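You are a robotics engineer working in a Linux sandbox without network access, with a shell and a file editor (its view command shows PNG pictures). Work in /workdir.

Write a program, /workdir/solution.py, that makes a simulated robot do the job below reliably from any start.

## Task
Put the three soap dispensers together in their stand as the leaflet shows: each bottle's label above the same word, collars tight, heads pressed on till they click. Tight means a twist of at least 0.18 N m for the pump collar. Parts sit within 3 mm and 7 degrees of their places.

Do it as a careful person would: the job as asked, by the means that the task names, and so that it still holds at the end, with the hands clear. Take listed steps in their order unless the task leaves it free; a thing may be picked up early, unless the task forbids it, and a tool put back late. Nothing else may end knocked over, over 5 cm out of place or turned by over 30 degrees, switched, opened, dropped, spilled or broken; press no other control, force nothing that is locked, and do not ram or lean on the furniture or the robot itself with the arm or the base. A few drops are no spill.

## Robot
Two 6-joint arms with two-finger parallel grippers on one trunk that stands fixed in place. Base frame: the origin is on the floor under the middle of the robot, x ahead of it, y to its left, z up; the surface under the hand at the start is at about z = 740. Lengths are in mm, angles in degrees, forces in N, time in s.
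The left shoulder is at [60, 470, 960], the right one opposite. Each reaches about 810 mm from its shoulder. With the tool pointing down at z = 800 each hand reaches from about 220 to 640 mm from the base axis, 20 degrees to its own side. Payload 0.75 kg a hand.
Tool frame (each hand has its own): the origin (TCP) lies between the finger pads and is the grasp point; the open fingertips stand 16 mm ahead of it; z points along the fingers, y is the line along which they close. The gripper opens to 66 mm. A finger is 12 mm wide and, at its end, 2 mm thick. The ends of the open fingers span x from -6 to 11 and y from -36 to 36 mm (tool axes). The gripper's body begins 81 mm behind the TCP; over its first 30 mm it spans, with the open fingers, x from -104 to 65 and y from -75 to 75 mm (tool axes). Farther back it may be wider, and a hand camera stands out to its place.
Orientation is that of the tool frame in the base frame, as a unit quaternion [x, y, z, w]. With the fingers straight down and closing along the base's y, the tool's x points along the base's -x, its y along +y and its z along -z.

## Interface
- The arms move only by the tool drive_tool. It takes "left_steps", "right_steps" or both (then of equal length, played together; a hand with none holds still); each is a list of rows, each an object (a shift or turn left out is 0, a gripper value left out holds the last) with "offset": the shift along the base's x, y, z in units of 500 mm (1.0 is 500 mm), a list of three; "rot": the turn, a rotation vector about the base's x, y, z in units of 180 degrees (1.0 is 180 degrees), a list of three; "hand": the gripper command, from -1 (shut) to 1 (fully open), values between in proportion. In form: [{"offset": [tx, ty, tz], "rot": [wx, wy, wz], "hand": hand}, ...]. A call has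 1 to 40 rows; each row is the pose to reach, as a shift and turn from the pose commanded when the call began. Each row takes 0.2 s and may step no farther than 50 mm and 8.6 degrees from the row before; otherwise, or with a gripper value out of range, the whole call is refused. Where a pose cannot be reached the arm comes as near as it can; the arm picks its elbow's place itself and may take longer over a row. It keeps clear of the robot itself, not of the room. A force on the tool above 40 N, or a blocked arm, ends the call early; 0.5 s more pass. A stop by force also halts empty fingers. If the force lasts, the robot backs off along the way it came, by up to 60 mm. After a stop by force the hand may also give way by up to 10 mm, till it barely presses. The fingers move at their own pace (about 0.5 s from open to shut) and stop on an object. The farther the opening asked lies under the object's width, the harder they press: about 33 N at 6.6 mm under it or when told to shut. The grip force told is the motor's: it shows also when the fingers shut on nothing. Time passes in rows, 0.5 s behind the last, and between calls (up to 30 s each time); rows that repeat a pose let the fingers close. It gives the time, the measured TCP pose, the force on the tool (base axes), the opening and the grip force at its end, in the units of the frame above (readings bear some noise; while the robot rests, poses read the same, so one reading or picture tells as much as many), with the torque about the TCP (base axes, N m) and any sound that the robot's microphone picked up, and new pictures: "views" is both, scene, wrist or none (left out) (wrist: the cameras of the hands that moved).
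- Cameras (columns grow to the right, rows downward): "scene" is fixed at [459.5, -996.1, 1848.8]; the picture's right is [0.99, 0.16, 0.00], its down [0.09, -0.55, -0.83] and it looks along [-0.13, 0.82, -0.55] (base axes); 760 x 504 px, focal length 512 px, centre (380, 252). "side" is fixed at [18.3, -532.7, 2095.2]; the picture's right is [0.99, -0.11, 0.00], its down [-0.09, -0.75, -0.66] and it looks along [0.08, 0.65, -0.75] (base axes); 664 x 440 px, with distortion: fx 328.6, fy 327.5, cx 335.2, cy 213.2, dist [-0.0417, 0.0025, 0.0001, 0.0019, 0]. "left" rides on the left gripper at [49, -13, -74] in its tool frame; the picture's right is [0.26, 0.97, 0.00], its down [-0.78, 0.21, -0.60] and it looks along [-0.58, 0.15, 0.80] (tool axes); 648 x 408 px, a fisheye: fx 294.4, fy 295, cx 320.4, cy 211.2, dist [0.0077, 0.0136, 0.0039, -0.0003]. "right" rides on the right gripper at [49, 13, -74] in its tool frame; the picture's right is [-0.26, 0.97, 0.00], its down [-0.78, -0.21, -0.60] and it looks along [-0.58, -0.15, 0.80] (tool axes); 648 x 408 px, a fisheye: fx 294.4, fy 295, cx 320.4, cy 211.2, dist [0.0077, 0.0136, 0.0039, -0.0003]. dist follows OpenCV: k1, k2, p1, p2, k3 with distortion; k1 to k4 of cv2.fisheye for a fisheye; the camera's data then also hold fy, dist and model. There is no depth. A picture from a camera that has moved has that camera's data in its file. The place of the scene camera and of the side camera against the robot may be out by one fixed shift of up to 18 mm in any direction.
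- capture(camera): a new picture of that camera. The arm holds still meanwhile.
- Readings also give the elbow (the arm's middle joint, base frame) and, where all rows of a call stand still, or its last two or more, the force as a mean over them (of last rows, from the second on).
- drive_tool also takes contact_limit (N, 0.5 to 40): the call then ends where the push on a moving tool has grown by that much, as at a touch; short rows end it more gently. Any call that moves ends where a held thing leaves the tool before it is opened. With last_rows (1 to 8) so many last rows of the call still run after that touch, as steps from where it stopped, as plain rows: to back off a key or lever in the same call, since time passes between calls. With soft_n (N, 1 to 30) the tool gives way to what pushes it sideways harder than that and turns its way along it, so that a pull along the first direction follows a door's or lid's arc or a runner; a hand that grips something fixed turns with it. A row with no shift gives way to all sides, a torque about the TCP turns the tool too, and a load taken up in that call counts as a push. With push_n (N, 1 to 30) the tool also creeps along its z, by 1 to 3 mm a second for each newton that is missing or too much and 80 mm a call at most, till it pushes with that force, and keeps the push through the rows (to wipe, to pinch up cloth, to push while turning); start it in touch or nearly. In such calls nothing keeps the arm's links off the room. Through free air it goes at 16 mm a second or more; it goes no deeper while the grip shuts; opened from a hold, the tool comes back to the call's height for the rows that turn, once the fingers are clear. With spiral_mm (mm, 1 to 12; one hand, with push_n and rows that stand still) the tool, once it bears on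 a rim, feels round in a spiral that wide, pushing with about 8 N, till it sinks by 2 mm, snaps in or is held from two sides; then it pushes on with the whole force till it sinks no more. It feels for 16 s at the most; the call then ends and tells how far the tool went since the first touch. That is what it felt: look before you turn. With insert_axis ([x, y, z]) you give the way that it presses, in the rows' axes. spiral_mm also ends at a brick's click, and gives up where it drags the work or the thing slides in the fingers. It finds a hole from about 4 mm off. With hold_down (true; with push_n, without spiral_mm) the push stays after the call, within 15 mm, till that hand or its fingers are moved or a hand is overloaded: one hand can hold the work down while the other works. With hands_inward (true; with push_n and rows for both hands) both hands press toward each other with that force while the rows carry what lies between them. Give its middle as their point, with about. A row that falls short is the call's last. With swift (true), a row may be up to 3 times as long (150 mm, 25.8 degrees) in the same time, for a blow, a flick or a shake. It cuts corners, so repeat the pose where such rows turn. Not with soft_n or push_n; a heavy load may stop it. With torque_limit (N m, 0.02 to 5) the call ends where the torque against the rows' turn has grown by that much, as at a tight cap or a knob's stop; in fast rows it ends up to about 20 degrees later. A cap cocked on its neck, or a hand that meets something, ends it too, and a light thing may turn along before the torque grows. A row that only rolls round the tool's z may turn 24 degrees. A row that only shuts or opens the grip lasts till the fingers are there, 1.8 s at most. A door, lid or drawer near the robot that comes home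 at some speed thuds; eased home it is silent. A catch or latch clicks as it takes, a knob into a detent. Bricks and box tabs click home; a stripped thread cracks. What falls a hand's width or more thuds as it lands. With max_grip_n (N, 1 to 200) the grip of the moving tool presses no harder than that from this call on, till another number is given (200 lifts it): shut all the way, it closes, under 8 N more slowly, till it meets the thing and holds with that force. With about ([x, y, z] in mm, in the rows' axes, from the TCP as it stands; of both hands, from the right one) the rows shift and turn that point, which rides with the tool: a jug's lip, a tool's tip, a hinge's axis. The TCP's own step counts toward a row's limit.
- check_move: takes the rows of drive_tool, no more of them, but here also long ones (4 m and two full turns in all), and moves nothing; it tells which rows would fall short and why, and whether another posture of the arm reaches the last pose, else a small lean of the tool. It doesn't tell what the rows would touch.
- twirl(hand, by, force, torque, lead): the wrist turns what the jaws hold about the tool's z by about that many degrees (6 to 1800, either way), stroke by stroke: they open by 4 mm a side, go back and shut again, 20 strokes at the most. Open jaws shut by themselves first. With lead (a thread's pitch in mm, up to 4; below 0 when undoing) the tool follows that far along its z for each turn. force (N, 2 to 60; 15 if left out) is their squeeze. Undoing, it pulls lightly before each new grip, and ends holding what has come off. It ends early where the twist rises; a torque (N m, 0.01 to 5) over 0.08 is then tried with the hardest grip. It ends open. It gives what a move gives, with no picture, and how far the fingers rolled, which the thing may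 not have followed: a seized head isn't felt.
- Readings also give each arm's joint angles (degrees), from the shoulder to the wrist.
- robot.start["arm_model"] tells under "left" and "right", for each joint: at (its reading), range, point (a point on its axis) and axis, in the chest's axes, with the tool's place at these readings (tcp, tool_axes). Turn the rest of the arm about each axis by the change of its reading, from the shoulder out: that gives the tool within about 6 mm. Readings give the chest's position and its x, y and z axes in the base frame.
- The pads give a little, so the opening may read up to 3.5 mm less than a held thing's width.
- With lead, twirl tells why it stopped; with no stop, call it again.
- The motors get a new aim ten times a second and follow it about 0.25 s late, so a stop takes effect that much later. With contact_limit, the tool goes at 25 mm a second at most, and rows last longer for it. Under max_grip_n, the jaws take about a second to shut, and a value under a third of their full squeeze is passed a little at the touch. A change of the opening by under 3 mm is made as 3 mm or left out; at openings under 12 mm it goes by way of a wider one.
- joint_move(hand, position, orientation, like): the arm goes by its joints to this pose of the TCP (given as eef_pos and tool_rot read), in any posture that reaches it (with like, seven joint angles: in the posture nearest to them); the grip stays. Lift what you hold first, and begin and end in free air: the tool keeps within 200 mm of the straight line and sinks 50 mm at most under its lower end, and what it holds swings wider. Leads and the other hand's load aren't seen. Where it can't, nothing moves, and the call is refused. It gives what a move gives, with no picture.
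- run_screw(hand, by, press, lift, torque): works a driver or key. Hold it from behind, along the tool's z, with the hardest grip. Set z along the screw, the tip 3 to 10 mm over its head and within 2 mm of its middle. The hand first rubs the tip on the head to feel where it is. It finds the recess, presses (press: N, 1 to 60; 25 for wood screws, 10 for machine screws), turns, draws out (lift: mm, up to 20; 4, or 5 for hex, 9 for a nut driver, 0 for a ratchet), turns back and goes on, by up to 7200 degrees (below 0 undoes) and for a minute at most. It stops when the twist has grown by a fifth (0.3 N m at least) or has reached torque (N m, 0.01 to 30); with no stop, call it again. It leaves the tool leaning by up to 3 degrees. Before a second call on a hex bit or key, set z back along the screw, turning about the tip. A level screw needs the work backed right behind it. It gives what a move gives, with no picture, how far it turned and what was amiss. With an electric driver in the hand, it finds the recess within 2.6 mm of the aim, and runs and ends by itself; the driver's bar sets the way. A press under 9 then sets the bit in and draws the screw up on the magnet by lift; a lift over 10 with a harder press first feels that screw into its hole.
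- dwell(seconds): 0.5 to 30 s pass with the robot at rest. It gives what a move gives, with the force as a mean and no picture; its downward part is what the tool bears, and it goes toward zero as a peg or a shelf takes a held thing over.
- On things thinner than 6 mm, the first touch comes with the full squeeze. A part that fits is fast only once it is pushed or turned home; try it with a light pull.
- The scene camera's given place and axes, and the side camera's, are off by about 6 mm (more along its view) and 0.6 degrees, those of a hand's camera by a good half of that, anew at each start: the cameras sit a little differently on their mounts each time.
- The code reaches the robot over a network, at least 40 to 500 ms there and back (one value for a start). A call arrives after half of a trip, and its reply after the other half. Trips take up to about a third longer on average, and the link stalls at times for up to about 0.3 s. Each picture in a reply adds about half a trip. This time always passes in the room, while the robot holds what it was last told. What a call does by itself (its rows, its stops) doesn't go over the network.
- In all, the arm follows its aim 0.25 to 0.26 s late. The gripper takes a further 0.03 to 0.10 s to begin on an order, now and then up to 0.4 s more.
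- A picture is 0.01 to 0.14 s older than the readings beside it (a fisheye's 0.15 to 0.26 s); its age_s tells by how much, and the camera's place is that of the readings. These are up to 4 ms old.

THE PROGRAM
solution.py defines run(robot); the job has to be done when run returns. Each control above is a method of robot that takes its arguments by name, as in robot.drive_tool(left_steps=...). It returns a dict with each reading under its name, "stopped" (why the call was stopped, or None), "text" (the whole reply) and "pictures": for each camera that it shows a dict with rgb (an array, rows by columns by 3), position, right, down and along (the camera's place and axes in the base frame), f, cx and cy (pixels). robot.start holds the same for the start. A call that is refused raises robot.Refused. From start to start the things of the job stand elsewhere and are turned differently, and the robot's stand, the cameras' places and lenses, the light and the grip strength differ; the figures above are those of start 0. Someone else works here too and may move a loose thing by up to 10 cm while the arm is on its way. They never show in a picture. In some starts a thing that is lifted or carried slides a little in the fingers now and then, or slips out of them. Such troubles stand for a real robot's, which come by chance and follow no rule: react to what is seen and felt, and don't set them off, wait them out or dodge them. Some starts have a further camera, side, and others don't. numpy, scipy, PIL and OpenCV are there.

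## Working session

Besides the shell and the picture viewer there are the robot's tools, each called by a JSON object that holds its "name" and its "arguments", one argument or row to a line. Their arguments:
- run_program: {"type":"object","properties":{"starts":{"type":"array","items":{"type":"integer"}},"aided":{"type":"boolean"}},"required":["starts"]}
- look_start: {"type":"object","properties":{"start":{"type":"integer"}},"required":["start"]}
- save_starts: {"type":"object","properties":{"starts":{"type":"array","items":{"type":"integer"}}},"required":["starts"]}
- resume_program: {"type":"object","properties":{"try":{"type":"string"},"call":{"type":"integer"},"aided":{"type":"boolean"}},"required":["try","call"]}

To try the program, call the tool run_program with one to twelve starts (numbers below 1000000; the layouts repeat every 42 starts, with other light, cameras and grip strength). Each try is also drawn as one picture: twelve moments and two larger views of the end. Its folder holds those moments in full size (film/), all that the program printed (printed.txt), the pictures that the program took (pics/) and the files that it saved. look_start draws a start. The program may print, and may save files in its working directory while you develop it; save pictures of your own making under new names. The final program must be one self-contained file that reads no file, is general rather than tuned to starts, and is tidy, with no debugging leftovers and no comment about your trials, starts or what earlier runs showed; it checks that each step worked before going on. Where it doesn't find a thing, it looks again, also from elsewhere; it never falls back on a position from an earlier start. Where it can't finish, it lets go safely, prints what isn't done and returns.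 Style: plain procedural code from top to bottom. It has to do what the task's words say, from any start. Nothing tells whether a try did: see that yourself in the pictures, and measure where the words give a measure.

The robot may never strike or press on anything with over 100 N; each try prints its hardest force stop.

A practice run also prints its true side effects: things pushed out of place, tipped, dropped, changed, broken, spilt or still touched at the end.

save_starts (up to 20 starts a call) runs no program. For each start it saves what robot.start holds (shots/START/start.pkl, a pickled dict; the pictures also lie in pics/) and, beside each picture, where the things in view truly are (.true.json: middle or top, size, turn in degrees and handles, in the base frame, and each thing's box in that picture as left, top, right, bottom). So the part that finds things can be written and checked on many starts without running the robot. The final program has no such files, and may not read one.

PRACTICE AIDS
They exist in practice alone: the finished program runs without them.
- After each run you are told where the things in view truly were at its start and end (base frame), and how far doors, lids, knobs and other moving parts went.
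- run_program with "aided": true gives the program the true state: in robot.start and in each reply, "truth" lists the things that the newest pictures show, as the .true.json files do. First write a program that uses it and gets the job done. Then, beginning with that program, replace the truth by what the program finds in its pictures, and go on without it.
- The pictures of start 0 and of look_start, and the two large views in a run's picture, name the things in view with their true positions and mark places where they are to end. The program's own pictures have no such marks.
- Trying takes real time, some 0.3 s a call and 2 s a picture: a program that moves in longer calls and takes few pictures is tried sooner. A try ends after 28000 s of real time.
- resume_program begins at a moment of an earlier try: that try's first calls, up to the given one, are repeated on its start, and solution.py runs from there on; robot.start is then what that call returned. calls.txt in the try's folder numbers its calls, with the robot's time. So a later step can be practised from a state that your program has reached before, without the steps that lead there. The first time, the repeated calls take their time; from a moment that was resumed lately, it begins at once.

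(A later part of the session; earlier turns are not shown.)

{"name": "run_program", "arguments": {
  "starts": [1447,1451,1460,1463,1466,1468,1469,1453,1434,1440,1442,1448]
}}

```text
start 1447: the program ran to its end; ended at 1312 s after 428 calls; force stops 0; side effects: none; picture: runs/031_start1447/film.png
truly, at the start (base frame, mm): dispenser stand middle [515.0, -20.0, 769.0], turned -90.0 degrees; blue dispenser bottle middle [417.0, 370.0, 805.0], turned 19.0 degrees; neck seal middle [360.0, 235.0, 756.0], turned -81.0 degrees; soap pump middle [555.0, -255.0, 816.0], turned -90.0 degrees; pump spring middle [303.0, 233.0, 760.0], turned 40.0 degrees; green dispenser bottle middle [558.0, 286.0, 805.0], turned 156.0 degrees; neck seal middle [297.0, 66.0, 756.0], turned 137.0 degrees; soap pump middle [555.0, -310.0, 816.0], turned -90.0 degrees; pump spring middle [316.0, -203.0, 760.0], turned 17.0 degrees; orange dispenser bottle middle [610.0, 0.0, 805.0], turned 119.0 degrees; neck seal middle [644.0, 110.0, 744.0], turned -176.0 degrees; soap pump middle [555.0, -365.0, 816.0], turned -90.0 degrees; pump spring middle [418.0, 95.0, 760.0], turned 106.0 degrees; pump collar middle [369.0, 129.0, 761.0], turned -149.0 degrees; pump head middle [343.0, -372.0, 762.0], turned -178.0 degrees; pump collar middle [427.0, 195.0, 761.0], turned 43.0 degrees
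truly, at the end (base frame, mm): dispenser stand middle [337.0, -53.0, 769.0], turned -92.0 degrees; blue dispenser bottle middle [341.0, 37.0, 817.0], turned -93.0 degrees; soap pump middle [341.0, 37.0, 854.0], turned -65.0 degrees; pump spring middle [341.0, 36.0, 888.0], turned 18.0 degrees; green dispenser bottle middle [337.0, -53.0, 817.0], turned -94.0 degrees; soap pump middle [333.0, -143.0, 854.0], turned -42.0 degrees; pump spring middle [333.0, -144.0, 888.0], turned 22.0 degrees; orange dispenser bottle middle [333.0, -143.0, 817.0], turned -92.0 degrees; soap pump middle [337.0, -52.0, 854.0], turned -50.0 degrees; pump spring middle [337.0, -52.0, 888.0], turned 79.0 degrees; pump collar middle [341.0, 37.0, 871.0], turned -180.0 degrees; pump head middle [326.0, -52.0, 907.0], turned -92.0 degrees; pump collar middle [337.0, -53.0, 871.0], turned 0.0 degrees; pump head middle [329.0, 37.0, 907.0], turned -93.0 degrees; pump collar middle [333.0, -143.0, 871.0], turned -132.0 degrees; pump head middle [321.0, -142.0, 907.0], turned -93.0 degrees
Dispenser 1: done
Dispenser 2: done
Dispenser 3: done

start 1451: the program ran to its end; ended at 1104 s after 406 calls; force stops 0; side effects: none; picture: runs/031_start1451/film.png
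truly, at the start (base frame, mm): dispenser stand middle [517.0, -17.0, 769.0], turned -91.0 degrees; blue dispenser bottle middle [387.0, 299.0, 805.0], turned -94.0 degrees; neck seal middle [627.0, 191.0, 756.0], turned -113.0 degrees; soap pump middle [554.0, -253.0, 816.0], turned -91.0 degrees; pump spring middle [342.0, 107.0, 760.0], turned -90.0 degrees; green dispenser bottle middle [442.0, 395.0, 805.0], turned -46.0 degrees; neck seal middle [629.0, 278.0, 756.0], turned -95.0 degrees; soap pump middle [553.0, -308.0, 816.0], turned -91.0 degrees; pump spring middle [451.0, 86.0, 760.0], turned 128.0 degrees; orange dispenser bottle middle [619.0, 339.0, 805.0], turned 177.0 degrees; neck seal middle [537.0, 270.0, 756.0], turned -53.0 degrees; soap pump middle [553.0, -363.0, 816.0], turned -91.0 degrees; pump spring middle [457.0, 128.0, 760.0], turned 94.0 degrees; pump collar middle [433.0, -126.0, 761.0], turned 92.0 degrees; pump head middle [329.0, -370.0, 762.0], turned -12.0 degrees; pump collar middle [622.0, 12.0, 761.0], turned 18.0 degrees
truly, at the end (base frame, mm): dispenser stand middle [331.0, -48.0, 769.0], turned -92.0 degrees; blue dispenser bottle middle [335.0, 41.0, 817.0], turned -92.0 degrees; soap pump middle [334.0, 41.0, 854.0], turned -66.0 degrees; pump spring middle [335.0, 41.0, 888.0], turned -107.0 degrees; green dispenser bottle middle [331.0, -48.0, 817.0], turned -93.0 degrees; soap pump middle [328.0, -138.0, 854.0], turned -55.0 degrees; pump spring middle [328.0, -138.0, 888.0], turned 155.0 degrees; orange dispenser bottle middle [328.0, -138.0, 817.0], turned -94.0 degrees; soap pump middle [331.0, -48.0, 854.0], turned -50.0 degrees; pump spring middle [331.0, -49.0, 888.0], turned 56.0 degrees; pump collar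 middle [328.0, -138.0, 871.0], turned 110.0 degrees; pump head middle [317.0, -138.0, 907.0], turned -92.0 degrees; pump collar middle [335.0, 41.0, 871.0], turned -111.0 degrees; pump head middle [320.0, -48.0, 907.0], turned -92.0 degrees; pump collar middle [331.0, -48.0, 871.0], turned 169.0 degrees; pump head middle [323.0, 42.0, 907.0], turned -92.0 degrees
Setback: the spring is no longer where it was.
Dispenser 1: done
Dispenser 2: done
Dispenser 3: done

start 1460: the program ran to its end; ended at 1298 s after 436 calls; force stops 0; side effects: none; picture: runs/031_start1460/film.png
truly, at the start (base frame, mm): dispenser stand middle [417.0, 202.0, 769.0], turned 5.0 degrees; blue dispenser bottle middle [618.0, 381.0, 805.0], turned 62.0 degrees; soap pump middle [561.0, -66.0, 816.0], turned -90.0 degrees; pump spring middle [655.0, 295.0, 748.0], turned 86.0 degrees; green dispenser bottle middle [347.0, 436.0, 805.0], turned 93.0 degrees; soap pump middle [562.0, -121.0, 816.0], turned -90.0 degrees; pump spring middle [401.0, 71.0, 760.0], turned -176.0 degrees; orange dispenser bottle middle [422.0, 564.0, 805.0], turned 145.0 degrees; neck seal middle [312.0, 117.0, 756.0], turned 120.0 degrees; soap pump middle [562.0, -176.0, 816.0], turned -90.0 degrees; pump spring middle [439.0, -298.0, 748.0], turned -35.0 degrees; pump collar middle [516.0, 335.0, 761.0], turned 6.0 degrees; pump head middle [615.0, 68.0, 762.0], turned 162.0 degrees; pump collar middle [310.0, 33.0, 761.0], turned -36.0 degrees; pump head middle [303.0, -90.0, 762.0], turned 176.0 degrees; pump collar middle [301.0, 297.0, 761.0], turned 33.0 degrees
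truly, at the end (base frame, mm): dispenser stand middle [333.0, -46.0, 769.0], turned 91.0 degrees; blue dispenser bottle middle [335.0, -136.0, 817.0], turned 90.0 degrees; soap pump middle [332.0, 44.0, 854.0], turned -74.0 degrees; pump spring middle [332.0, 43.0, 888.0], turned 14.0 degrees; green dispenser bottle middle [333.0, -46.0, 817.0], turned 90.0 degrees; soap pump middle [334.0, -46.0, 854.0], turned -70.0 degrees; pump spring middle [334.0, -47.0, 888.0], turned 136.0 degrees; orange dispenser bottle middle [333.0, 43.0, 817.0], turned 90.0 degrees; soap pump middle [334.0, -137.0, 854.0], turned -52.0 degrees; pump spring middle [334.0, -136.0, 888.0], turned -20.0 degrees; pump collar middle [333.0, 43.0, 871.0], turned -55.0 degrees; pump head middle [344.0, 44.0, 907.0], turned 90.0 degrees; pump collar middle [333.0, -46.0, 871.0], turned -48.0 degrees; pump head middle [345.0, -46.0, 907.0], turned 91.0 degrees; pump collar middle [335.0, -136.0, 871.0], turned -171.0 degrees; pump head middle [346.0, -137.0, 907.0], turned 91.0 degrees
Setback: a move ended early: stopped in row 8 (left hand): the held thing left the tool; the commanded pose is now the measured one.
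Setback: the spring has left the hand.
Dispenser 1: done
Dispenser 2: done
Dispenser 3: done

start 1463: the program ran to its end; ended at 1256 s after 423 calls; force stops 0; side effects: none; picture: runs/031_start1463/film.png
truly, at the start (base frame, mm): dispenser stand middle [521.0, 149.0, 769.0], turned -92.0 degrees; blue dispenser bottle middle [616.0, 268.0, 805.0], turned 125.0 degrees; neck seal middle [390.0, 474.0, 756.0], turned 70.0 degrees; soap pump middle [552.0, -87.0, 816.0], turned -92.0 degrees; pump spring middle [341.0, 413.0, 760.0], turned 154.0 degrees; green dispenser bottle middle [517.0, 665.0, 765.0], turned 129.0 degrees; neck seal middle [327.0, 163.0, 756.0], turned -78.0 degrees; soap pump middle [550.0, -142.0, 816.0], turned -92.0 degrees; pump spring middle [561.0, 306.0, 760.0], turned -1.0 degrees; orange dispenser bottle middle [470.0, 579.0, 805.0], turned -81.0 degrees; neck seal middle [642.0, 370.0, 756.0], turned -165.0 degrees; soap pump middle [548.0, -197.0, 816.0], turned -92.0 degrees; pump spring middle [636.0, -112.0, 748.0], turned 78.0 degrees; pump collar middle [417.0, 366.0, 761.0], turned 2.0 degrees; pump head middle [316.0, -99.0, 762.0], turned -124.0 degrees; pump collar middle [339.0, 293.0, 761.0], turned 9.0 degrees
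truly, at the end (base frame, mm): dispenser stand middle [333.0, -47.0, 769.0], turned -91.0 degrees; blue dispenser bottle middle [334.0, 42.0, 817.0], turned -92.0 degrees; soap pump middle [334.0, 43.0, 854.0], turned -57.0 degrees; pump spring middle [335.0, 43.0, 888.0], turned 105.0 degrees; green dispenser bottle middle [333.0, -47.0, 817.0], turned -92.0 degrees; soap pump middle [332.0, -47.0, 854.0], turned -68.0 degrees; pump spring middle [333.0, -48.0, 888.0], turned -48.0 degrees; orange dispenser bottle middle [332.0, -137.0, 817.0], turned -92.0 degrees; soap pump middle [331.0, -137.0, 854.0], turned -84.0 degrees; pump spring middle [331.0, -138.0, 888.0], turned -138.0 degrees; pump collar middle [332.0, -137.0, 871.0], turned 132.0 degrees; pump head middle [319.0, -137.0, 907.0], turned -91.0 degrees; pump collar middle [334.0, 42.0, 871.0], turned -33.0 degrees; pump head middle [321.0, -47.0, 907.0], turned -91.0 degrees; pump collar middle [333.0, -47.0, 871.0], turned 145.0 degrees; pump head middle [323.0, 43.0, 907.0], turned -91.0 degrees
Dispenser 1: done
Dispenser 2: done
Dispenser 3: done

start 1466: the program ran to its end; ended at 1388 s after 461 calls; force stops 0; side effects: none; picture: runs/031_start1466/film.png
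truly, at the start (base frame, mm): dispenser stand middle [515.0, -20.0, 769.0], turned -90.0 degrees; blue dispenser bottle middle [626.0, 155.0, 805.0], turned -163.0 degrees; neck seal middle [564.0, 324.0, 756.0], turned -106.0 degrees; soap pump middle [555.0, -255.0, 816.0], turned -90.0 degrees; pump spring middle [479.0, 247.0, 760.0], turned -99.0 degrees; green dispenser bottle middle [508.0, 416.0, 805.0], turned 43.0 degrees; neck seal middle [311.0, 36.0, 756.0], turned 53.0 degrees; soap pump middle [555.0, -310.0, 816.0], turned -90.0 degrees; pump spring middle [447.0, -116.0, 760.0], turned -62.0 degrees; orange dispenser bottle middle [622.0, -45.0, 805.0], turned -84.0 degrees; neck seal middle [310.0, -61.0, 756.0], turned -166.0 degrees; soap pump middle [555.0, -365.0, 816.0], turned -90.0 degrees; pump spring middle [367.0, -6.0, 760.0], turned -128.0 degrees; pump collar middle [298.0, 131.0, 761.0], turned -96.0 degrees; pump head middle [373.0, -65.0, 762.0], turned -27.0 degrees; pump collar middle [307.0, 291.0, 761.0], turned -148.0 degrees
truly, at the end (base frame, mm): dispenser stand middle [328.0, -47.0, 769.0], turned -92.0 degrees; blue dispenser bottle middle [332.0, 43.0, 817.0], turned -94.0 degrees; soap pump middle [332.0, 43.0, 854.0], turned -48.0 degrees; pump spring middle [331.0, 44.0, 888.0], turned -116.0 degrees; green dispenser bottle middle [328.0, -47.0, 817.0], turned -93.0 degrees; soap pump middle [324.0, -136.0, 854.0], turned -64.0 degrees; orange dispenser bottle middle [324.0, -137.0, 817.0], turned -92.0 degrees; soap pump middle [328.0, -46.0, 854.0], turned -48.0 degrees; pump collar middle [324.0, -137.0, 871.0], turned 76.0 degrees; pump head middle [312.0, -136.0, 907.0], turned -92.0 degrees; pump collar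 middle [332.0, 43.0, 871.0], turned -175.0 degrees; pump head middle [316.0, -46.0, 907.0], turned -93.0 degrees; pump collar middle [328.0, -47.0, 871.0], turned 107.0 degrees; pump head middle [320.0, 44.0, 907.0], turned -93.0 degrees; pump holder middle [556.0, -310.0, 794.0], turned -90.0 degrees
Dispenser 1: done
Dispenser 2: done
Dispenser 3: done

start 1468: the program ran to its end; ended at 2763 s after 489 calls; force stops 0; side effects: none; picture: runs/031_start1468/film.png
truly, at the start (base frame, mm): dispenser stand middle [516.0, 85.0, 769.0], turned -89.0 degrees; blue dispenser bottle middle [489.0, 276.0, 805.0], turned -78.0 degrees; neck seal middle [312.0, 262.0, 756.0], turned -49.0 degrees; soap pump middle [559.0, -150.0, 816.0], turned -89.0 degrees; pump spring middle [648.0, 271.0, 748.0], turned -89.0 degrees; green dispenser bottle middle [311.0, 371.0, 805.0], turned 173.0 degrees; neck seal middle [619.0, 161.0, 756.0], turned -120.0 degrees; soap pump middle [559.0, -205.0, 816.0], turned -89.0 degrees; pump spring middle [415.0, -247.0, 760.0], turned 28.0 degrees; orange dispenser bottle middle [615.0, 33.0, 805.0], turned -102.0 degrees; neck seal middle [446.0, 217.0, 756.0], turned -119.0 degrees; soap pump middle [560.0, -260.0, 816.0], turned -89.0 degrees; pump spring middle [395.0, -33.0, 760.0], turned 9.0 degrees; pump collar middle [387.0, 480.0, 761.0], turned 32.0 degrees; pump head middle [357.0, -319.0, 762.0], turned -86.0 degrees; pump collar middle [435.0, 107.0, 761.0], turned -109.0 degrees
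truly, at the end (base frame, mm): dispenser stand middle [347.0, -42.0, 769.0], turned -87.0 degrees; blue dispenser bottle middle [342.0, 48.0, 817.0], turned -88.0 degrees; soap pump middle [342.0, 48.0, 854.0], turned -51.0 degrees; pump spring middle [648.0, 271.0, 748.0], turned -89.0 degrees; green dispenser bottle middle [347.0, -42.0, 817.0], turned -88.0 degrees; soap pump middle [352.0, -133.0, 854.0], turned 168.0 degrees; pump spring middle [415.0, -247.0, 760.0], turned 28.0 degrees; orange dispenser bottle middle [352.0, -132.0, 817.0], turned -87.0 degrees; soap pump middle [348.0, -42.0, 854.0], turned -60.0 degrees; pump spring middle [436.0, -310.0, 760.0], turned -21.0 degrees; pump collar middle [342.0, 48.0, 871.0], turned -38.0 degrees; pump head middle [357.0, -319.0, 762.0], turned -86.0 degrees; pump collar middle [347.0, -42.0, 871.0], turned -135.0 degrees; pump head middle [451.0, -139.0, 762.0], turned -112.0 degrees; pump collar middle [352.0, -132.0, 877.0], turned -176.0 degrees; pump head middle [582.0, -340.0, 762.0], turned 43.0 degrees
Setback: a move ended early: stopped in row 5 (left hand): the held thing left the tool; the commanded pose is now the measured one.
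Setback: the collar has left the hand.
Setback: the collar did not come between the fingers.
Dispenser 1: not done: spring, head
Dispenser 2: not done: spring, head
Dispenser 3: not done: collar, spring, head

start 1469: the program ran to its end; ended at 1243 s after 451 calls; force stops 0; side effects: none; picture: runs/031_start1469/film.png
truly, at the start (base frame, mm): dispenser stand middle [474.0, 91.0, 769.0], turned -92.0 degrees; blue dispenser bottle middle [498.0, 601.0, 765.0], turned -17.0 degrees; neck seal middle [535.0, 313.0, 756.0], turned 166.0 degrees; soap pump middle [505.0, -145.0, 816.0], turned -92.0 degrees; pump spring middle [573.0, 166.0, 760.0], turned 36.0 degrees; green dispenser bottle middle [333.0, 360.0, 805.0], turned 129.0 degrees; neck seal middle [451.0, 357.0, 756.0], turned -86.0 degrees; soap pump middle [503.0, -200.0, 816.0], turned -92.0 degrees; pump spring middle [458.0, 276.0, 760.0], turned 33.0 degrees; orange dispenser bottle middle [293.0, 106.0, 805.0], turned 135.0 degrees; neck seal middle [584.0, 250.0, 756.0], turned -45.0 degrees; soap pump middle [501.0, -255.0, 816.0], turned -92.0 degrees; pump spring middle [304.0, -287.0, 760.0], turned -140.0 degrees; pump collar middle [566.0, 63.0, 761.0], turned 83.0 degrees; pump head middle [391.0, -12.0, 762.0], turned -77.0 degrees; pump collar middle [495.0, 407.0, 761.0], turned 28.0 degrees
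truly, at the end (base frame, mm): dispenser stand middle [300.0, -46.0, 769.0], turned -91.0 degrees; blue dispenser bottle middle [302.0, 44.0, 817.0], turned -92.0 degrees; soap pump middle [302.0, 44.0, 854.0], turned -61.0 degrees; pump spring middle [299.0, -46.0, 888.0], turned 11.0 degrees; green dispenser bottle middle [299.0, -45.0, 817.0], turned -91.0 degrees; soap pump middle [298.0, -136.0, 854.0], turned -61.0 degrees; pump spring middle [301.0, 45.0, 888.0], turned 3.0 degrees; orange dispenser bottle middle [298.0, -136.0, 817.0], turned -93.0 degrees; soap pump middle [299.0, -46.0, 854.0], turned -69.0 degrees; pump spring middle [298.0, -136.0, 888.0], turned -120.0 degrees; pump collar middle [298.0, -136.0, 871.0], turned 79.0 degrees; pump head middle [288.0, -46.0, 907.0], turned -92.0 degrees; pump collar middle [299.0, -45.0, 871.0], turned -27.0 degrees; pump head middle [291.0, 44.0, 907.0], turned -91.0 degrees; pump collar middle [302.0, 44.0, 871.0], turned -69.0 degrees; pump head middle [287.0, -136.0, 907.0], turned -91.0 degrees
Setback: the spring sits askew.
Dispenser 1: done
Dispenser 2: done
Dispenser 3: done

start 1453: the program ran to its end; ended at 1272 s after 438 calls; force stops 0; side effects: none; picture: runs/031_start1453/film.png
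truly, at the start (base frame, mm): dispenser stand middle [517.0, 63.0, 769.0], turned -92.0 degrees; blue dispenser bottle middle [507.0, 361.0, 805.0], turned -51.0 degrees; neck seal middle [496.0, 449.0, 756.0], turned -103.0 degrees; soap pump middle [550.0, -173.0, 816.0], turned -92.0 degrees; pump spring middle [415.0, -3.0, 760.0], turned -150.0 degrees; green dispenser bottle middle [391.0, 303.0, 805.0], turned 58.0 degrees; neck seal middle [637.0, 424.0, 756.0], turned 43.0 degrees; soap pump middle [548.0, -228.0, 816.0], turned -92.0 degrees; pump spring middle [314.0, 263.0, 760.0], turned -73.0 degrees; orange dispenser bottle middle [618.0, 87.0, 805.0], turned 81.0 degrees; neck seal middle [502.0, 493.0, 756.0], turned -137.0 degrees; soap pump middle [547.0, -283.0, 816.0], turned -92.0 degrees; pump spring middle [369.0, 109.0, 760.0], turned -153.0 degrees; pump collar middle [582.0, 368.0, 761.0], turned -136.0 degrees; pump head middle [584.0, -362.0, 762.0], turned 0.0 degrees; pump collar middle [363.0, 405.0, 761.0], turned -144.0 degrees
truly, at the end (base frame, mm): dispenser stand middle [325.0, -42.0, 769.0], turned -92.0 degrees; blue dispenser bottle middle [328.0, 48.0, 817.0], turned -92.0 degrees; soap pump middle [328.0, 49.0, 854.0], turned -61.0 degrees; pump spring middle [324.0, -41.0, 888.0], turned 178.0 degrees; green dispenser bottle middle [325.0, -42.0, 817.0], turned -93.0 degrees; soap pump middle [322.0, -132.0, 854.0], turned -64.0 degrees; pump spring middle [323.0, -132.0, 888.0], turned 102.0 degrees; orange dispenser bottle middle [322.0, -132.0, 817.0], turned -93.0 degrees; soap pump middle [325.0, -41.0, 854.0], turned -55.0 degrees; pump spring middle [328.0, 49.0, 888.0], turned 145.0 degrees; pump collar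 middle [328.0, 48.0, 871.0], turned 167.0 degrees; pump head middle [313.0, -41.0, 907.0], turned -91.0 degrees; pump collar middle [322.0, -132.0, 871.0], turned -11.0 degrees; pump head middle [317.0, 49.0, 907.0], turned -91.0 degrees; pump collar middle [325.0, -42.0, 871.0], turned -147.0 degrees; pump head middle [310.0, -131.0, 907.0], turned -91.0 degrees
Setback: the stand is no longer where it was.
Dispenser 1: done
Dispenser 2: done
Dispenser 3: done

start 1434: the program ran to its end; ended at 1126 s after 415 calls; force stops 0; side effects: none; picture: runs/031_start1434/film.png
truly, at the start (base frame, mm): dispenser stand middle [477.0, -34.0, 769.0], turned -92.0 degrees; blue dispenser bottle middle [561.0, 265.0, 805.0], turned -22.0 degrees; soap pump middle [509.0, -270.0, 816.0], turned -92.0 degrees; pump spring middle [275.0, -151.0, 760.0], turned 96.0 degrees; green dispenser bottle middle [380.0, 384.0, 805.0], turned 105.0 degrees; neck seal middle [315.0, 311.0, 756.0], turned 92.0 degrees; soap pump middle [507.0, -325.0, 816.0], turned -92.0 degrees; pump spring middle [381.0, 121.0, 760.0], turned -134.0 degrees; orange dispenser bottle middle [299.0, 42.0, 805.0], turned -108.0 degrees; neck seal middle [569.0, 70.0, 756.0], turned 162.0 degrees; soap pump middle [505.0, -380.0, 816.0], turned -92.0 degrees; pump spring middle [353.0, -58.0, 760.0], turned 61.0 degrees; pump collar middle [330.0, -108.0, 761.0], turned 52.0 degrees; pump head middle [257.0, -303.0, 762.0], turned -15.0 degrees; pump collar middle [553.0, -82.0, 761.0], turned -142.0 degrees; pump head middle [565.0, -145.0, 762.0], turned -59.0 degrees
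truly, at the end (base frame, mm): dispenser stand middle [309.0, -51.0, 769.0], turned -95.0 degrees; blue dispenser bottle middle [316.0, 39.0, 817.0], turned -96.0 degrees; soap pump middle [302.0, -140.0, 854.0], turned -70.0 degrees; pump spring middle [309.0, -50.0, 888.0], turned 106.0 degrees; green dispenser bottle middle [309.0, -51.0, 817.0], turned -96.0 degrees; soap pump middle [316.0, 38.0, 854.0], turned -53.0 degrees; pump spring middle [317.0, 38.0, 888.0], turned 138.0 degrees; orange dispenser bottle middle [301.0, -140.0, 817.0], turned -96.0 degrees; soap pump middle [309.0, -51.0, 854.0], turned -50.0 degrees; pump spring middle [301.0, -141.0, 888.0], turned 54.0 degrees; pump collar middle [301.0, -140.0, 871.0], turned 36.0 degrees; pump head middle [290.0, -139.0, 907.0], turned -96.0 degrees; pump collar middle [309.0, -51.0, 871.0], turned -128.0 degrees; pump head middle [305.0, 39.0, 907.0], turned -95.0 degrees; pump collar middle [316.0, 39.0, 871.0], turned 173.0 degrees; pump head middle [298.0, -50.0, 907.0], turned -94.0 degrees
Setback: a move ended early: stopped in row 5 (left hand): the held thing left the tool; the commanded pose is now the measured one.
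Setback: the bottle has left the hand.
Dispenser 1: done
Dispenser 2: done
Dispenser 3: done

start 1440: the program ran to its end; ended at 1310 s after 429 calls; force stops 0; side effects: none; picture: runs/031_start1440/film.png
truly, at the start (base frame, mm): dispenser stand middle [519.0, 221.0, 769.0], turned -92.0 degrees; blue dispenser bottle middle [361.0, 483.0, 805.0], turned -82.0 degrees; neck seal middle [301.0, 368.0, 756.0], turned -27.0 degrees; soap pump middle [549.0, -15.0, 816.0], turned -92.0 degrees; pump spring middle [413.0, 182.0, 760.0], turned 176.0 degrees; green dispenser bottle middle [415.0, 621.0, 805.0], turned -132.0 degrees; neck seal middle [417.0, 256.0, 756.0], turned 153.0 degrees; soap pump middle [547.0, -70.0, 816.0], turned -92.0 degrees; pump spring middle [313.0, 215.0, 760.0], turned 160.0 degrees; orange dispenser bottle middle [522.0, 466.0, 805.0], turned -177.0 degrees; neck seal middle [589.0, 242.0, 756.0], turned -121.0 degrees; soap pump middle [545.0, -125.0, 816.0], turned -92.0 degrees; pump spring middle [339.0, 30.0, 760.0], turned 85.0 degrees; pump collar middle [628.0, 494.0, 761.0], turned 133.0 degrees; pump head middle [394.0, 38.0, 762.0], turned 81.0 degrees; pump collar middle [543.0, 540.0, 761.0], turned -125.0 degrees
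truly, at the end (base frame, mm): dispenser stand middle [320.0, -52.0, 769.0], turned -92.0 degrees; blue dispenser bottle middle [323.0, 38.0, 817.0], turned -93.0 degrees; neck seal middle [317.0, -142.0, 869.0], turned 119.0 degrees; soap pump middle [323.0, 38.0, 854.0], turned -70.0 degrees; pump spring middle [324.0, 37.0, 888.0], turned 156.0 degrees; green dispenser bottle middle [320.0, -52.0, 817.0], turned -92.0 degrees; neck seal middle [323.0, 38.0, 869.0], turned 116.0 degrees; soap pump middle [319.0, -52.0, 854.0], turned -65.0 degrees; pump spring middle [317.0, -142.0, 888.0], turned -98.0 degrees; orange dispenser bottle middle [317.0, -142.0, 817.0], turned -92.0 degrees; soap pump middle [317.0, -142.0, 854.0], turned -82.0 degrees; pump spring middle [319.0, -50.0, 888.0], turned 10.0 degrees; pump collar middle [317.0, -142.0, 871.0], turned 106.0 degrees; pump head middle [311.0, 38.0, 907.0], turned -92.0 degrees; pump collar middle [323.0, 38.0, 871.0], turned 151.0 degrees; pump head middle [305.0, -141.0, 907.0], turned -93.0 degrees
Dispenser 1: done
Dispenser 2: done
Dispenser 3: done

start 1442: the program ran to its end; ended at 1099 s after 408 calls; force stops 0; side effects: none; picture: runs/031_start1442/film.png
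truly, at the start (base frame, mm): dispenser stand middle [516.0, 4.0, 769.0], turned -91.0 degrees; blue dispenser bottle middle [494.0, 191.0, 805.0], turned 147.0 degrees; neck seal middle [617.0, 363.0, 756.0], turned 149.0 degrees; soap pump middle [554.0, -232.0, 816.0], turned -91.0 degrees; pump spring middle [411.0, 163.0, 760.0], turned -158.0 degrees; green dispenser bottle middle [473.0, 401.0, 805.0], turned -174.0 degrees; neck seal middle [367.0, 295.0, 756.0], turned 175.0 degrees; soap pump middle [553.0, -287.0, 816.0], turned -91.0 degrees; pump spring middle [453.0, 75.0, 760.0], turned 68.0 degrees; orange dispenser bottle middle [322.0, 128.0, 805.0], turned 145.0 degrees; neck seal middle [618.0, -43.0, 756.0], turned -96.0 degrees; soap pump middle [552.0, -342.0, 816.0], turned -91.0 degrees; pump spring middle [417.0, 76.0, 760.0], turned 63.0 degrees; pump collar middle [625.0, 149.0, 761.0], turned -27.0 degrees; pump head middle [411.0, -131.0, 762.0], turned -108.0 degrees; pump collar middle [614.0, 251.0, 761.0], turned 174.0 degrees
truly, at the end (base frame, mm): dispenser stand middle [334.0, -49.0, 769.0], turned -92.0 degrees; blue dispenser bottle middle [337.0, 40.0, 817.0], turned -92.0 degrees; neck seal middle [334.0, -48.0, 869.0], turned 101.0 degrees; soap pump middle [337.0, 42.0, 854.0], turned -65.0 degrees; pump spring middle [331.0, -139.0, 888.0], turned -86.0 degrees; green dispenser bottle middle [334.0, -49.0, 817.0], turned -93.0 degrees; neck seal middle [337.0, 41.0, 869.0], turned 148.0 degrees; soap pump middle [331.0, -138.0, 854.0], turned -52.0 degrees; pump spring middle [334.0, -49.0, 888.0], turned -162.0 degrees; orange dispenser bottle middle [331.0, -139.0, 817.0], turned -93.0 degrees; neck seal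 middle [331.0, -139.0, 869.0], turned 152.0 degrees; soap pump middle [334.0, -49.0, 854.0], turned -52.0 degrees; pump spring middle [337.0, 41.0, 888.0], turned 44.0 degrees; pump collar middle [334.0, -49.0, 871.0], turned -31.0 degrees; pump head middle [319.0, -138.0, 907.0], turned -92.0 degrees; pump collar middle [337.0, 40.0, 871.0], turned 114.0 degrees
Setback: the collar is no longer where it was.
Dispenser 1: done
Dispenser 2: done
Dispenser 3: done

start 1448: the program ran to its end; ended at 1222 s after 408 calls; force stops 0; side effects: none; picture: runs/031_start1448/film.png
truly, at the start (base frame, mm): dispenser stand middle [521.0, 22.0, 769.0], turned -88.0 degrees; blue dispenser bottle middle [620.0, 410.0, 805.0], turned -125.0 degrees; neck seal middle [625.0, 221.0, 756.0], turned 120.0 degrees; soap pump middle [568.0, -212.0, 816.0], turned -88.0 degrees; pump spring middle [441.0, -15.0, 760.0], turned 147.0 degrees; green dispenser bottle middle [483.0, 394.0, 805.0], turned -130.0 degrees; neck seal middle [485.0, 301.0, 756.0], turned -34.0 degrees; soap pump middle [569.0, -267.0, 816.0], turned -88.0 degrees; pump spring middle [353.0, 141.0, 760.0], turned -27.0 degrees; orange dispenser bottle middle [318.0, 258.0, 805.0], turned 140.0 degrees; neck seal middle [400.0, 356.0, 756.0], turned -14.0 degrees; soap pump middle [571.0, -322.0, 816.0], turned -88.0 degrees; pump spring middle [494.0, -339.0, 760.0], turned -171.0 degrees; pump collar middle [387.0, 233.0, 761.0], turned -97.0 degrees; pump head middle [345.0, 72.0, 762.0], turned -4.0 degrees; pump collar middle [601.0, 53.0, 761.0], turned 47.0 degrees
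truly, at the end (base frame, mm): dispenser stand middle [330.0, -50.0, 769.0], turned -87.0 degrees; blue dispenser bottle middle [325.0, 40.0, 817.0], turned -87.0 degrees; neck seal middle [335.0, -140.0, 869.0], turned 108.0 degrees; soap pump middle [326.0, 40.0, 854.0], turned -58.0 degrees; pump spring middle [334.0, -140.0, 888.0], turned 105.0 degrees; green dispenser bottle middle [330.0, -51.0, 817.0], turned -87.0 degrees; neck seal middle [330.0, -51.0, 869.0], turned -89.0 degrees; soap pump middle [335.0, -140.0, 854.0], turned -59.0 degrees; pump spring middle [325.0, 41.0, 888.0], turned -34.0 degrees; orange dispenser bottle middle [334.0, -140.0, 817.0], turned -88.0 degrees; neck seal middle [326.0, 40.0, 869.0], turned -60.0 degrees; soap pump middle [329.0, -50.0, 854.0], turned -65.0 degrees; pump spring middle [329.0, -51.0, 888.0], turned -135.0 degrees; pump collar middle [325.0, 40.0, 871.0], turned -121.0 degrees; pump head middle [314.0, 39.0, 907.0], turned -87.0 degrees; pump collar middle [330.0, -51.0, 871.0], turned 46.0 degrees
Setback: the spring is no longer where it was.
Dispenser 1: done
Dispenser 2: done
Dispenser 3: done
```

```bash
cd /workdir; cmp solution.py final_v2.py && echo same; cat runs/031_start1468/printed.txt; wc -l runs/031_start1468/calls.txt; ls runs/031_start1468/pics | wc -l; tail -130 runs/031_start1468/calls.txt | cut -c1-220
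```

```text
same
Setback: a move ended early: stopped in row 5 (left hand): the held thing left the tool; the commanded pose is now the measured one.
Setback: the collar has left the hand.
Setback: the collar did not come between the fingers.
Dispenser 1: not done: spring, head
Dispenser 2: not done: spring, head
Dispenser 3: not done: collar, spring, head
489 runs/031_start1468/calls.txt
596
360 1618.8 s drive_tool
361 1621.7 s drive_tool
362 1622.9 s drive_tool
363 1625.3 s drive_tool
364 1628.7 s drive_tool
365 1630.2 s drive_tool
366 1632.4 s drive_tool
367 1633.6 s drive_tool
368 1634.8 s drive_tool
369 1635.9 s drive_tool
370 1638.0 s drive_tool
371 1639.5 s drive_tool
372 1646.6 s drive_tool
373 1647.8 s drive_tool
374 1649.0 s drive_tool
375 1650.7 s drive_tool
376 1651.9 s drive_tool
377 1653.9 s drive_tool
378 1662.9 s drive_tool
379 1667.7 s drive_tool
380 1670.1 s drive_tool
381 1673.7 s drive_tool
382 1675.5 s drive_tool
383 1677.4 s drive_tool
384 1681.0 s drive_tool
385 1686.3 s drive_tool
386 1694.9 s drive_tool
387 1704.2 s drive_tool
388 1712.6 s drive_tool
389 1730.9 s drive_tool
390 1736.5 s drive_tool
391 1755.0 s drive_tool
392 1763.4 s drive_tool
393 1780.2 s drive_tool
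394 1786.6 s drive_tool
395 1805.6 s drive_tool
396 1810.4 s drive_tool
397 1814.0 s drive_tool
398 1820.3 s drive_tool
399 1826.4 s drive_tool
400 1832.3 s drive_tool
401 1837.5 s drive_tool
402 1843.7 s drive_tool
403 1849.7 s drive_tool
404 1856.6 s drive_tool
405 1864.5 s drive_tool
406 1870.2 s drive_tool
407 1892.5 s drive_tool
408 1898.3 s drive_tool
409 1905.9 s drive_tool
410 1929.5 s drive_tool
411 1934.5 s drive_tool
412 1941.8 s drive_tool
413 1966.1 s drive_tool
414 1974.4 s drive_tool
415 1994.8 s drive_tool
416 2002.4 s drive_tool
417 2024.4 s drive_tool
418 2032.7 s drive_tool
419 2055.8 s drive_tool
420 2061.6 s drive_tool
421 2082.4 s drive_tool
422 2087.1 s drive_tool
423 2093.7 s drive_tool
424 2118.3 s drive_tool
425 2123.2 s drive_tool
426 2126.7 s drive_tool
427 2132.8 s drive_tool
428 2138.9 s drive_tool
429 2144.9 s drive_tool
430 2150.1 s drive_tool
431 2156.3 s drive_tool
432 2162.2 s drive_tool
433 2169.1 s drive_tool
434 2176.9 s drive_tool
435 2182.6 s drive_tool
436 2205.3 s drive_tool
437 2208.9 s drive_tool
438 2215.4 s drive_tool
439 2241.0 s drive_tool
440 2245.2 s drive_tool
441 2253.4 s drive_tool
442 2277.4 s drive_tool
443 2285.6 s drive_tool
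444 2304.2 s drive_tool
445 2309.2 s drive_tool
446 2314.8 s drive_tool
447 2329.3 s drive_tool
448 2336.1 s drive_tool
449 2348.7 s drive_tool
450 2357.8 s drive_tool
451 2376.3 s drive_tool
452 2381.3 s drive_tool
453 2389.6 s drive_tool
454 2410.1 s drive_tool
455 2415.7 s drive_tool
456 2422.2 s drive_tool
457 2448.3 s drive_tool
458 2453.2 s drive_tool
459 2456.8 s drive_tool
460 2463.1 s drive_tool
461 2469.3 s drive_tool
462 2475.1 s drive_tool
463 2480.4 s drive_tool
464 2486.4 s drive_tool
465 2492.4 s drive_tool
466 2499.3 s drive_tool
467 2506.9 s drive_tool
468 2512.6 s drive_tool
469 2532.0 s drive_tool
470 2537.9 s drive_tool
471 2545.3 s drive_tool
472 2568.2 s drive_tool
473 2572.6 s drive_tool
474 2579.0 s drive_tool
475 2598.3 s drive_tool
476 2604.9 s drive_tool
477 2620.7 s drive_tool
478 2625.5 s drive_tool
479 2633.8 s drive_tool
480 2658.0 s drive_tool
481 2665.5 s drive_tool
482 2672.3 s drive_tool
483 2694.0 s drive_tool
484 2698.6 s drive_tool
485 2705.3 s drive_tool
486 2728.9 s drive_tool
487 2733.7 s drive_tool
488 2739.3 s drive_tool
489 2762.9 s drive_tool
```

```bash
cd /workdir; cat src/k_run.py
```

```text
# ---------------------------------------------------------------- the job

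MOST_MOVES, MOST_TROUBLES, MOST_SURVEYS, MOST_TIME = 130, 24, 6, 3000


def check_stack(pocket):
    """Look closely at a dispenser's top part, or at its empty pocket."""
    stack = S['stacks'][pocket]
    if stack:
        inspect(stack[-1], stack, [])
    else:
        locate_stand(look_round(middle_of(of_kind('stand')[0]), 2, 150))


def is_slack(stack):
    return len(stack) > 3 and not stack[3]['tight']


def undone(stack):
    extras = (('tightening', is_slack), ('turning the spout', points_astray))
    return [*STEPS[len(stack):], *(name for name, lacks in extras if lacks(stack))]


def is_holding():
    return any(load is not None for load in S['held'].values())


def empty_hands():
    for hand in HANDS:
        if S['held'][hand] is not None:
            put_back(hand)


def next_move():
    """Do the one thing that the job needs next."""
    kind = STEPS[min(len(stack) for stack in S['stacks']) % len(STEPS)]
    slack, astray = (list(filter(test, S['stacks'])) for test in (is_slack, points_astray))
    ready = of_kind('stand') and of_kind('rack') and len(of_kind('bottle')) == 3 and loose_parts(kind)
    if 'leaflets' not in S:
        measure_room()
    elif is_holding():
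        empty_hands()
    elif astray:
        aim_spout(astray[0])
    elif S['lost'] or not ready or S['surveys'] < 2 and not all_known() and not S['stacks'][0]:
        look_again()
    elif S['doubt']:
        check_stack(S['doubt'].pop())
    elif not any(S['stacks']) and not stand_in_reach(of_kind('stand')[0]):
        bring_stand()
    elif slack:
        tighten(slack[0])
    else:
        install(kind)


def tidy_up():
    empty_hands()
    return_rack()


def withdraw():
    empty_hands()
    for hand in HANDS:
        park(hand)


def attempt(move, tries=1):
    """Make a move. Where it fails, the hands' poses are noted, so that they next go another way."""
    for _ in range(tries):
        try:
            return move()
        except Exception as trouble:
            print('Setback: %s.' % trouble)
            S['troubles'] += 1
            S['failed'] += [(hand, place_of(hand), pose(hand)[1]) for hand in HANDS]


def begin(robot):
    S.clear()
    S.update(robot=robot, q={}, aim={}, trims={}, mount={}, view={}, wood={}, held=dict.fromkeys(HANDS), snaps=0,
             surveys=0, troubles=0, misses=0, things=[], stacks=[[], [], []], lost=[], doubt=[], empty=[], failed=[],
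             unseated=[], rack_home=None)
    for name, size in (('offset', 6), ('shift', 3), ('lean', 3)):
        S[name] = {hand: np.zeros(size) for hand in HANDS}
    take(robot.start)
    for hand in HANDS:
        guess_aim(hand)


def run(robot):
    begin(robot)
    for _ in range(MOST_MOVES):
        hopeless = S['troubles'] > MOST_TROUBLES or S['surveys'] > MOST_SURVEYS or S['reply']['clock'] > MOST_TIME
        if hopeless or not any(map(undone, S['stacks'])):
            break
        attempt(next_move)
    if 'leaflets' in S:
        attempt(tidy_up, 3)
        attempt(withdraw, 6)
    for pocket, stack in enumerate(S['stacks'], 1):
        print('Dispenser %d: %s' % (pocket, 'not done: ' + ', '.join(undone(stack)) if undone(stack) else 'done'))
```

View /workdir/runs/031_start1468/film.png

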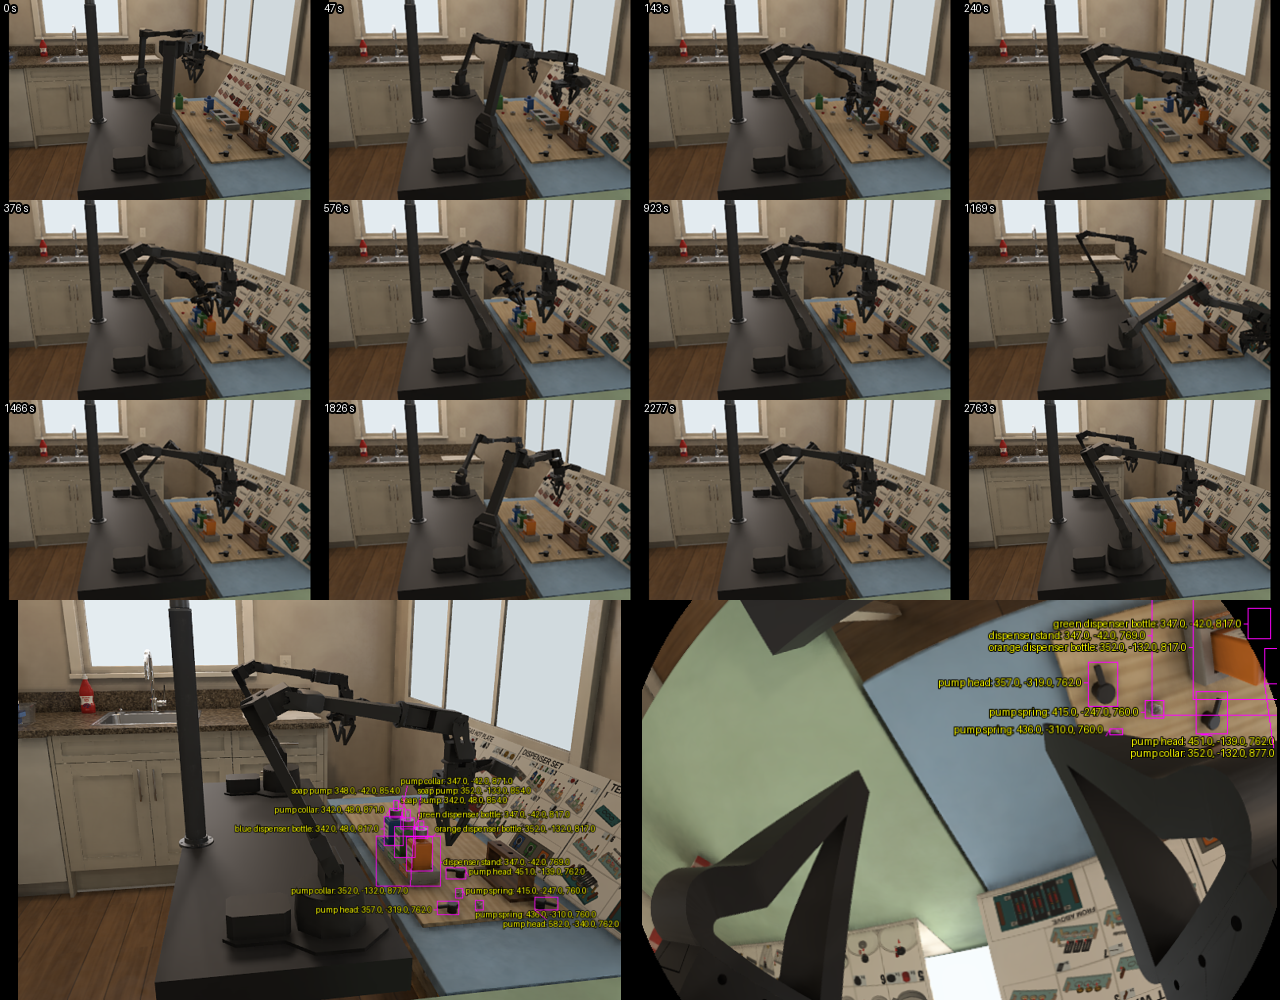

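```bash
cd /workdir; awk '{print $1,$2,$4}' runs/031_start1468/calls.txt | sed -n 215,360p | paste - - - - - ; ls runs/031_start1468/pics | grep png | sed -n 1,400p | tr '\n' ' '; cat tools/sheet.py
```

```text
215 723.7 drive_tool	216 724.8 drive_tool	217 726.6 drive_tool	218 728.5 drive_tool	219 730.5 drive_tool
220 736.6 drive_tool	221 741.5 drive_tool	222 744.3 drive_tool	223 746.2 drive_tool	224 747.4 drive_tool
225 748.6 drive_tool	226 749.8 drive_tool	227 751.9 drive_tool	228 754.9 drive_tool	229 756.5 drive_tool
230 759.4 drive_tool	231 760.6 drive_tool	232 763.0 drive_tool	233 766.6 drive_tool	234 768.2 drive_tool
235 771.2 drive_tool	236 772.3 drive_tool	237 774.5 drive_tool	238 777.5 drive_tool	239 779.0 drive_tool
240 781.1 drive_tool	241 782.3 drive_tool	242 783.5 drive_tool	243 784.6 drive_tool	244 786.8 drive_tool
245 788.4 drive_tool	246 796.1 drive_tool	247 797.3 drive_tool	248 798.4 drive_tool	249 800.2 drive_tool
250 801.4 drive_tool	251 803.4 drive_tool	252 809.7 drive_tool	253 812.9 drive_tool	254 815.6 drive_tool
255 816.8 drive_tool	256 818.4 drive_tool	257 824.2 drive_tool	258 826.4 drive_tool	259 828.1 drive_tool
260 829.3 drive_tool	261 830.5 drive_tool	262 831.6 drive_tool	263 832.8 drive_tool	264 834.0 drive_tool
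265 836.2 drive_tool	266 837.5 drive_tool	267 839.5 drive_tool	268 844.8 drive_tool	269 849.5 drive_tool
270 853.1 drive_tool	271 859.3 drive_tool	272 865.2 drive_tool	273 871.1 drive_tool	274 876.3 drive_tool
275 882.4 drive_tool	276 888.4 drive_tool	277 895.1 drive_tool	278 902.6 drive_tool	279 908.2 drive_tool
280 923.0 drive_tool	281 928.8 drive_tool	282 936.2 drive_tool	283 955.9 drive_tool	284 960.3 drive_tool
285 966.7 drive_tool	286 986.1 drive_tool	287 993.1 drive_tool	288 996.3 drive_tool	289 1013.2 drive_tool
290 1017.9 drive_tool	291 1024.4 drive_tool	292 1047.5 drive_tool	293 1052.4 drive_tool	294 1056.0 drive_tool
295 1062.1 drive_tool	296 1068.3 drive_tool	297 1074.4 drive_tool	298 1079.6 drive_tool	299 1085.8 drive_tool
300 1091.8 drive_tool	301 1098.8 drive_tool	302 1106.6 drive_tool	303 1112.3 drive_tool	304 1136.6 drive_tool
305 1140.3 drive_tool	306 1146.8 drive_tool	307 1168.8 drive_tool	308 1176.2 drive_tool	309 1196.4 drive_tool
310 1200.7 drive_tool	311 1209.0 drive_tool	312 1229.5 drive_tool	313 1237.9 drive_tool	314 1259.6 drive_tool
315 1267.1 drive_tool	316 1274.0 drive_tool	317 1295.5 drive_tool	318 1300.4 drive_tool	319 1304.0 drive_tool
320 1310.1 drive_tool	321 1316.3 drive_tool	322 1322.5 drive_tool	323 1327.7 drive_tool	324 1334.0 drive_tool
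325 1340.0 drive_tool	326 1346.8 drive_tool	327 1354.4 drive_tool	328 1360.1 drive_tool	329 1390.7 drive_tool
330 1395.4 drive_tool	331 1402.0 drive_tool	332 1422.1 drive_tool	333 1426.4 drive_tool	334 1434.6 drive_tool
335 1457.5 drive_tool	336 1465.7 drive_tool	337 1486.3 drive_tool	338 1492.9 drive_tool	339 1517.9 drive_tool
340 1525.4 drive_tool	341 1532.3 drive_tool	342 1552.8 drive_tool	343 1561.1 drive_tool	344 1584.5 drive_tool
345 1589.2 drive_tool	346 1592.1 drive_tool	347 1594.1 drive_tool	348 1595.3 drive_tool	349 1596.4 drive_tool
350 1597.6 drive_tool	351 1600.2 drive_tool	352 1603.6 drive_tool	353 1605.2 drive_tool	354 1608.2 drive_tool
355 1609.4 drive_tool	356 1610.5 drive_tool	357 1611.7 drive_tool	358 1614.3 drive_tool	359 1617.2 drive_tool
360 1618.8 drive_tool				
000_left.png 000_right.png 000_scene.png 000_side.png 001_left.png 001_right.png 002_left.png 002_right.png 004_left.png 004_right.png 006_left.png 006_right.png 010_left.png 010_right.png 012_left.png 012_right.png 014_left.png 014_right.png 016_left.png 016_right.png 018_left.png 018_right.png 020_left.png 020_right.png 024_left.png 025_left.png 027_left.png 034_left.png 038_left.png 039_left.png 043_left.png 047_left.png 050_right.png 054_right.png 058_right.png 060_left.png 076_left.png 077_left.png 078_left.png 082_left.png 086_left.png 088_right.png 092_right.png 101_right.png 103_left.png 107_left.png 115_left.png 116_left.png 120_left.png 125_left.png 126_left.png 131_left.png 135_left.png 141_left.png 142_left.png 151_left.png 160_left.png 162_left.png 166_left.png 171_left.png 174_right.png 178_right.png 185_right.png 186_right.png 192_right.png 200_right.png 201_right.png 209_right.png 220_right.png 222_left.png 225_left.png 231_left.png 232_left.png 234_right.png 235_right.png 237_right.png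 239_left.png 242_right.png 243_right.png 244_right.png 245_right.png 248_left.png 252_left.png 262_left.png 264_right.png 296_right.png 298_left.png 302_left.png 313_left.png 315_left.png 315_right.png 316_left.png 316_right.png 317_left.png 317_right.png 318_left.png 318_right.png 321_left.png 321_right.png 322_left.png 322_right.png 323_left.png 323_right.png 324_left.png 324_right.png 325_left.png 325_right.png 326_left.png 326_right.png 329_left.png 330_left.png 332_right.png 333_right.png 334_right.png 337_right.png 339_left.png 340_left.png 343_left.png 343_right.png 344_left.png 344_right.png 345_left.png 345_right.png 346_left.png 346_right.png 348_left.png 348_right.png 349_left.png 349_right.png 350_left.png 350_right.png 351_left.png 351_right.png 352_left.png 352_right.png 354_left.png 354_right.png 356_right.png 357_right.png 358_right.png 360_right.png 362_left.png 363_left.png 364_left.png 365_left.png 368_right.png 369_right.png 371_left.png 371_right.png 372_left.png 372_right.png 374_left.png 374_right.png 375_left.png 375_right.png 377_left.png 377_right.png 378_left.png 378_right.png 379_left.png 379_right.png 380_left.png 380_right.png 381_left.png 381_right.png 382_left.png 382_right.png 385_right.png 386_right.png 388_left.png 389_left.png 390_left.png 391_left.png 393_left.png 394_left.png 396_right.png 397_right.png 398_right.png 400_right.png 402_left.png 435_left.png 437_right.png 441_right.png 442_right.png 443_right.png 444_right.png 445_right.png 446_right.png 447_right.png 449_right.png 450_right.png 451_right.png 452_right.png 453_right.png 455_left.png 455_right.png 456_left.png 456_right.png 457_left.png 457_right.png 458_left.png 458_right.png 461_left.png 461_right.png 462_left.png 462_right.png 463_left.png 463_right.png 464_left.png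 464_right.png 465_left.png 465_right.png 466_left.png 466_right.png 468_left.png 469_left.png 472_right.png 473_right.png 474_right.png 475_right.png 476_right.png 477_right.png 478_right.png 479_right.png 481_right.png 482_right.png 484_left.png 485_left.png 487_left.png 487_right.png 488_left.png 488_right.png 489_left.png 489_right.png 490_left.png 490_right.png 493_left.png 493_right.png 494_left.png 494_right.png 495_left.png 495_right.png 496_left.png 496_right.png 497_left.png 497_right.png 498_left.png 498_right.png 500_right.png 501_right.png 503_left.png 504_left.png 505_left.png 507_left.png 509_right.png 510_right.png 511_right.png 512_right.png 513_right.png 514_right.png 516_left.png 517_left.png 520_right.png 521_right.png 523_left.png 523_right.png 524_left.png 524_right.png 525_left.png 525_right.png 526_left.png 526_right.png 528_left.png 528_right.png 529_left.png 529_right.png 530_left.png 530_right.png 531_left.png 531_right.png 532_left.png 532_right.png 533_left.png 533_right.png 535_left.png 537_left.png 539_right.png 540_right.png 541_right.png 542_right.png 544_left.png 545_left.png 547_right.png 548_right.png 551_left.png 552_left.png 554_right.png 555_right.png import sys,glob,json,os
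import numpy as np, cv2
d,a,b=sys.argv[1],int(sys.argv[2]),int(sys.argv[3]); sc=float(sys.argv[4]) if len(sys.argv)>4 else .5
d=glob.glob('/workdir/runs/'+d)[-1]
fs=[f for f in sorted(glob.glob(d+'/pics/*.png')) if a<=int(os.path.basename(f).split('_')[0])<=b and ('left' in f or 'right' in f)]
ims=[]
for f in fs:
    im=cv2.resize(cv2.imread(f),None,fx=sc,fy=sc,interpolation=cv2.INTER_AREA); j=json.load(open(f[:-4]+'.json'))
    cv2.putText(im,os.path.basename(f)[:-4][:6]+' '+' '.join('%.0f'%x for x in j['position']),(3,14),0,.45,(0,255,255),1); ims.append(im)
n=int(1300/ims[0].shape[1]); ims+=[ims[0]*0]*(-len(ims)%n)
cv2.imwrite('/workdir/view/a.png',np.vstack([np.hstack(ims[i:i+n]) for i in range(0,len(ims),n)])); print(len(fs))
```

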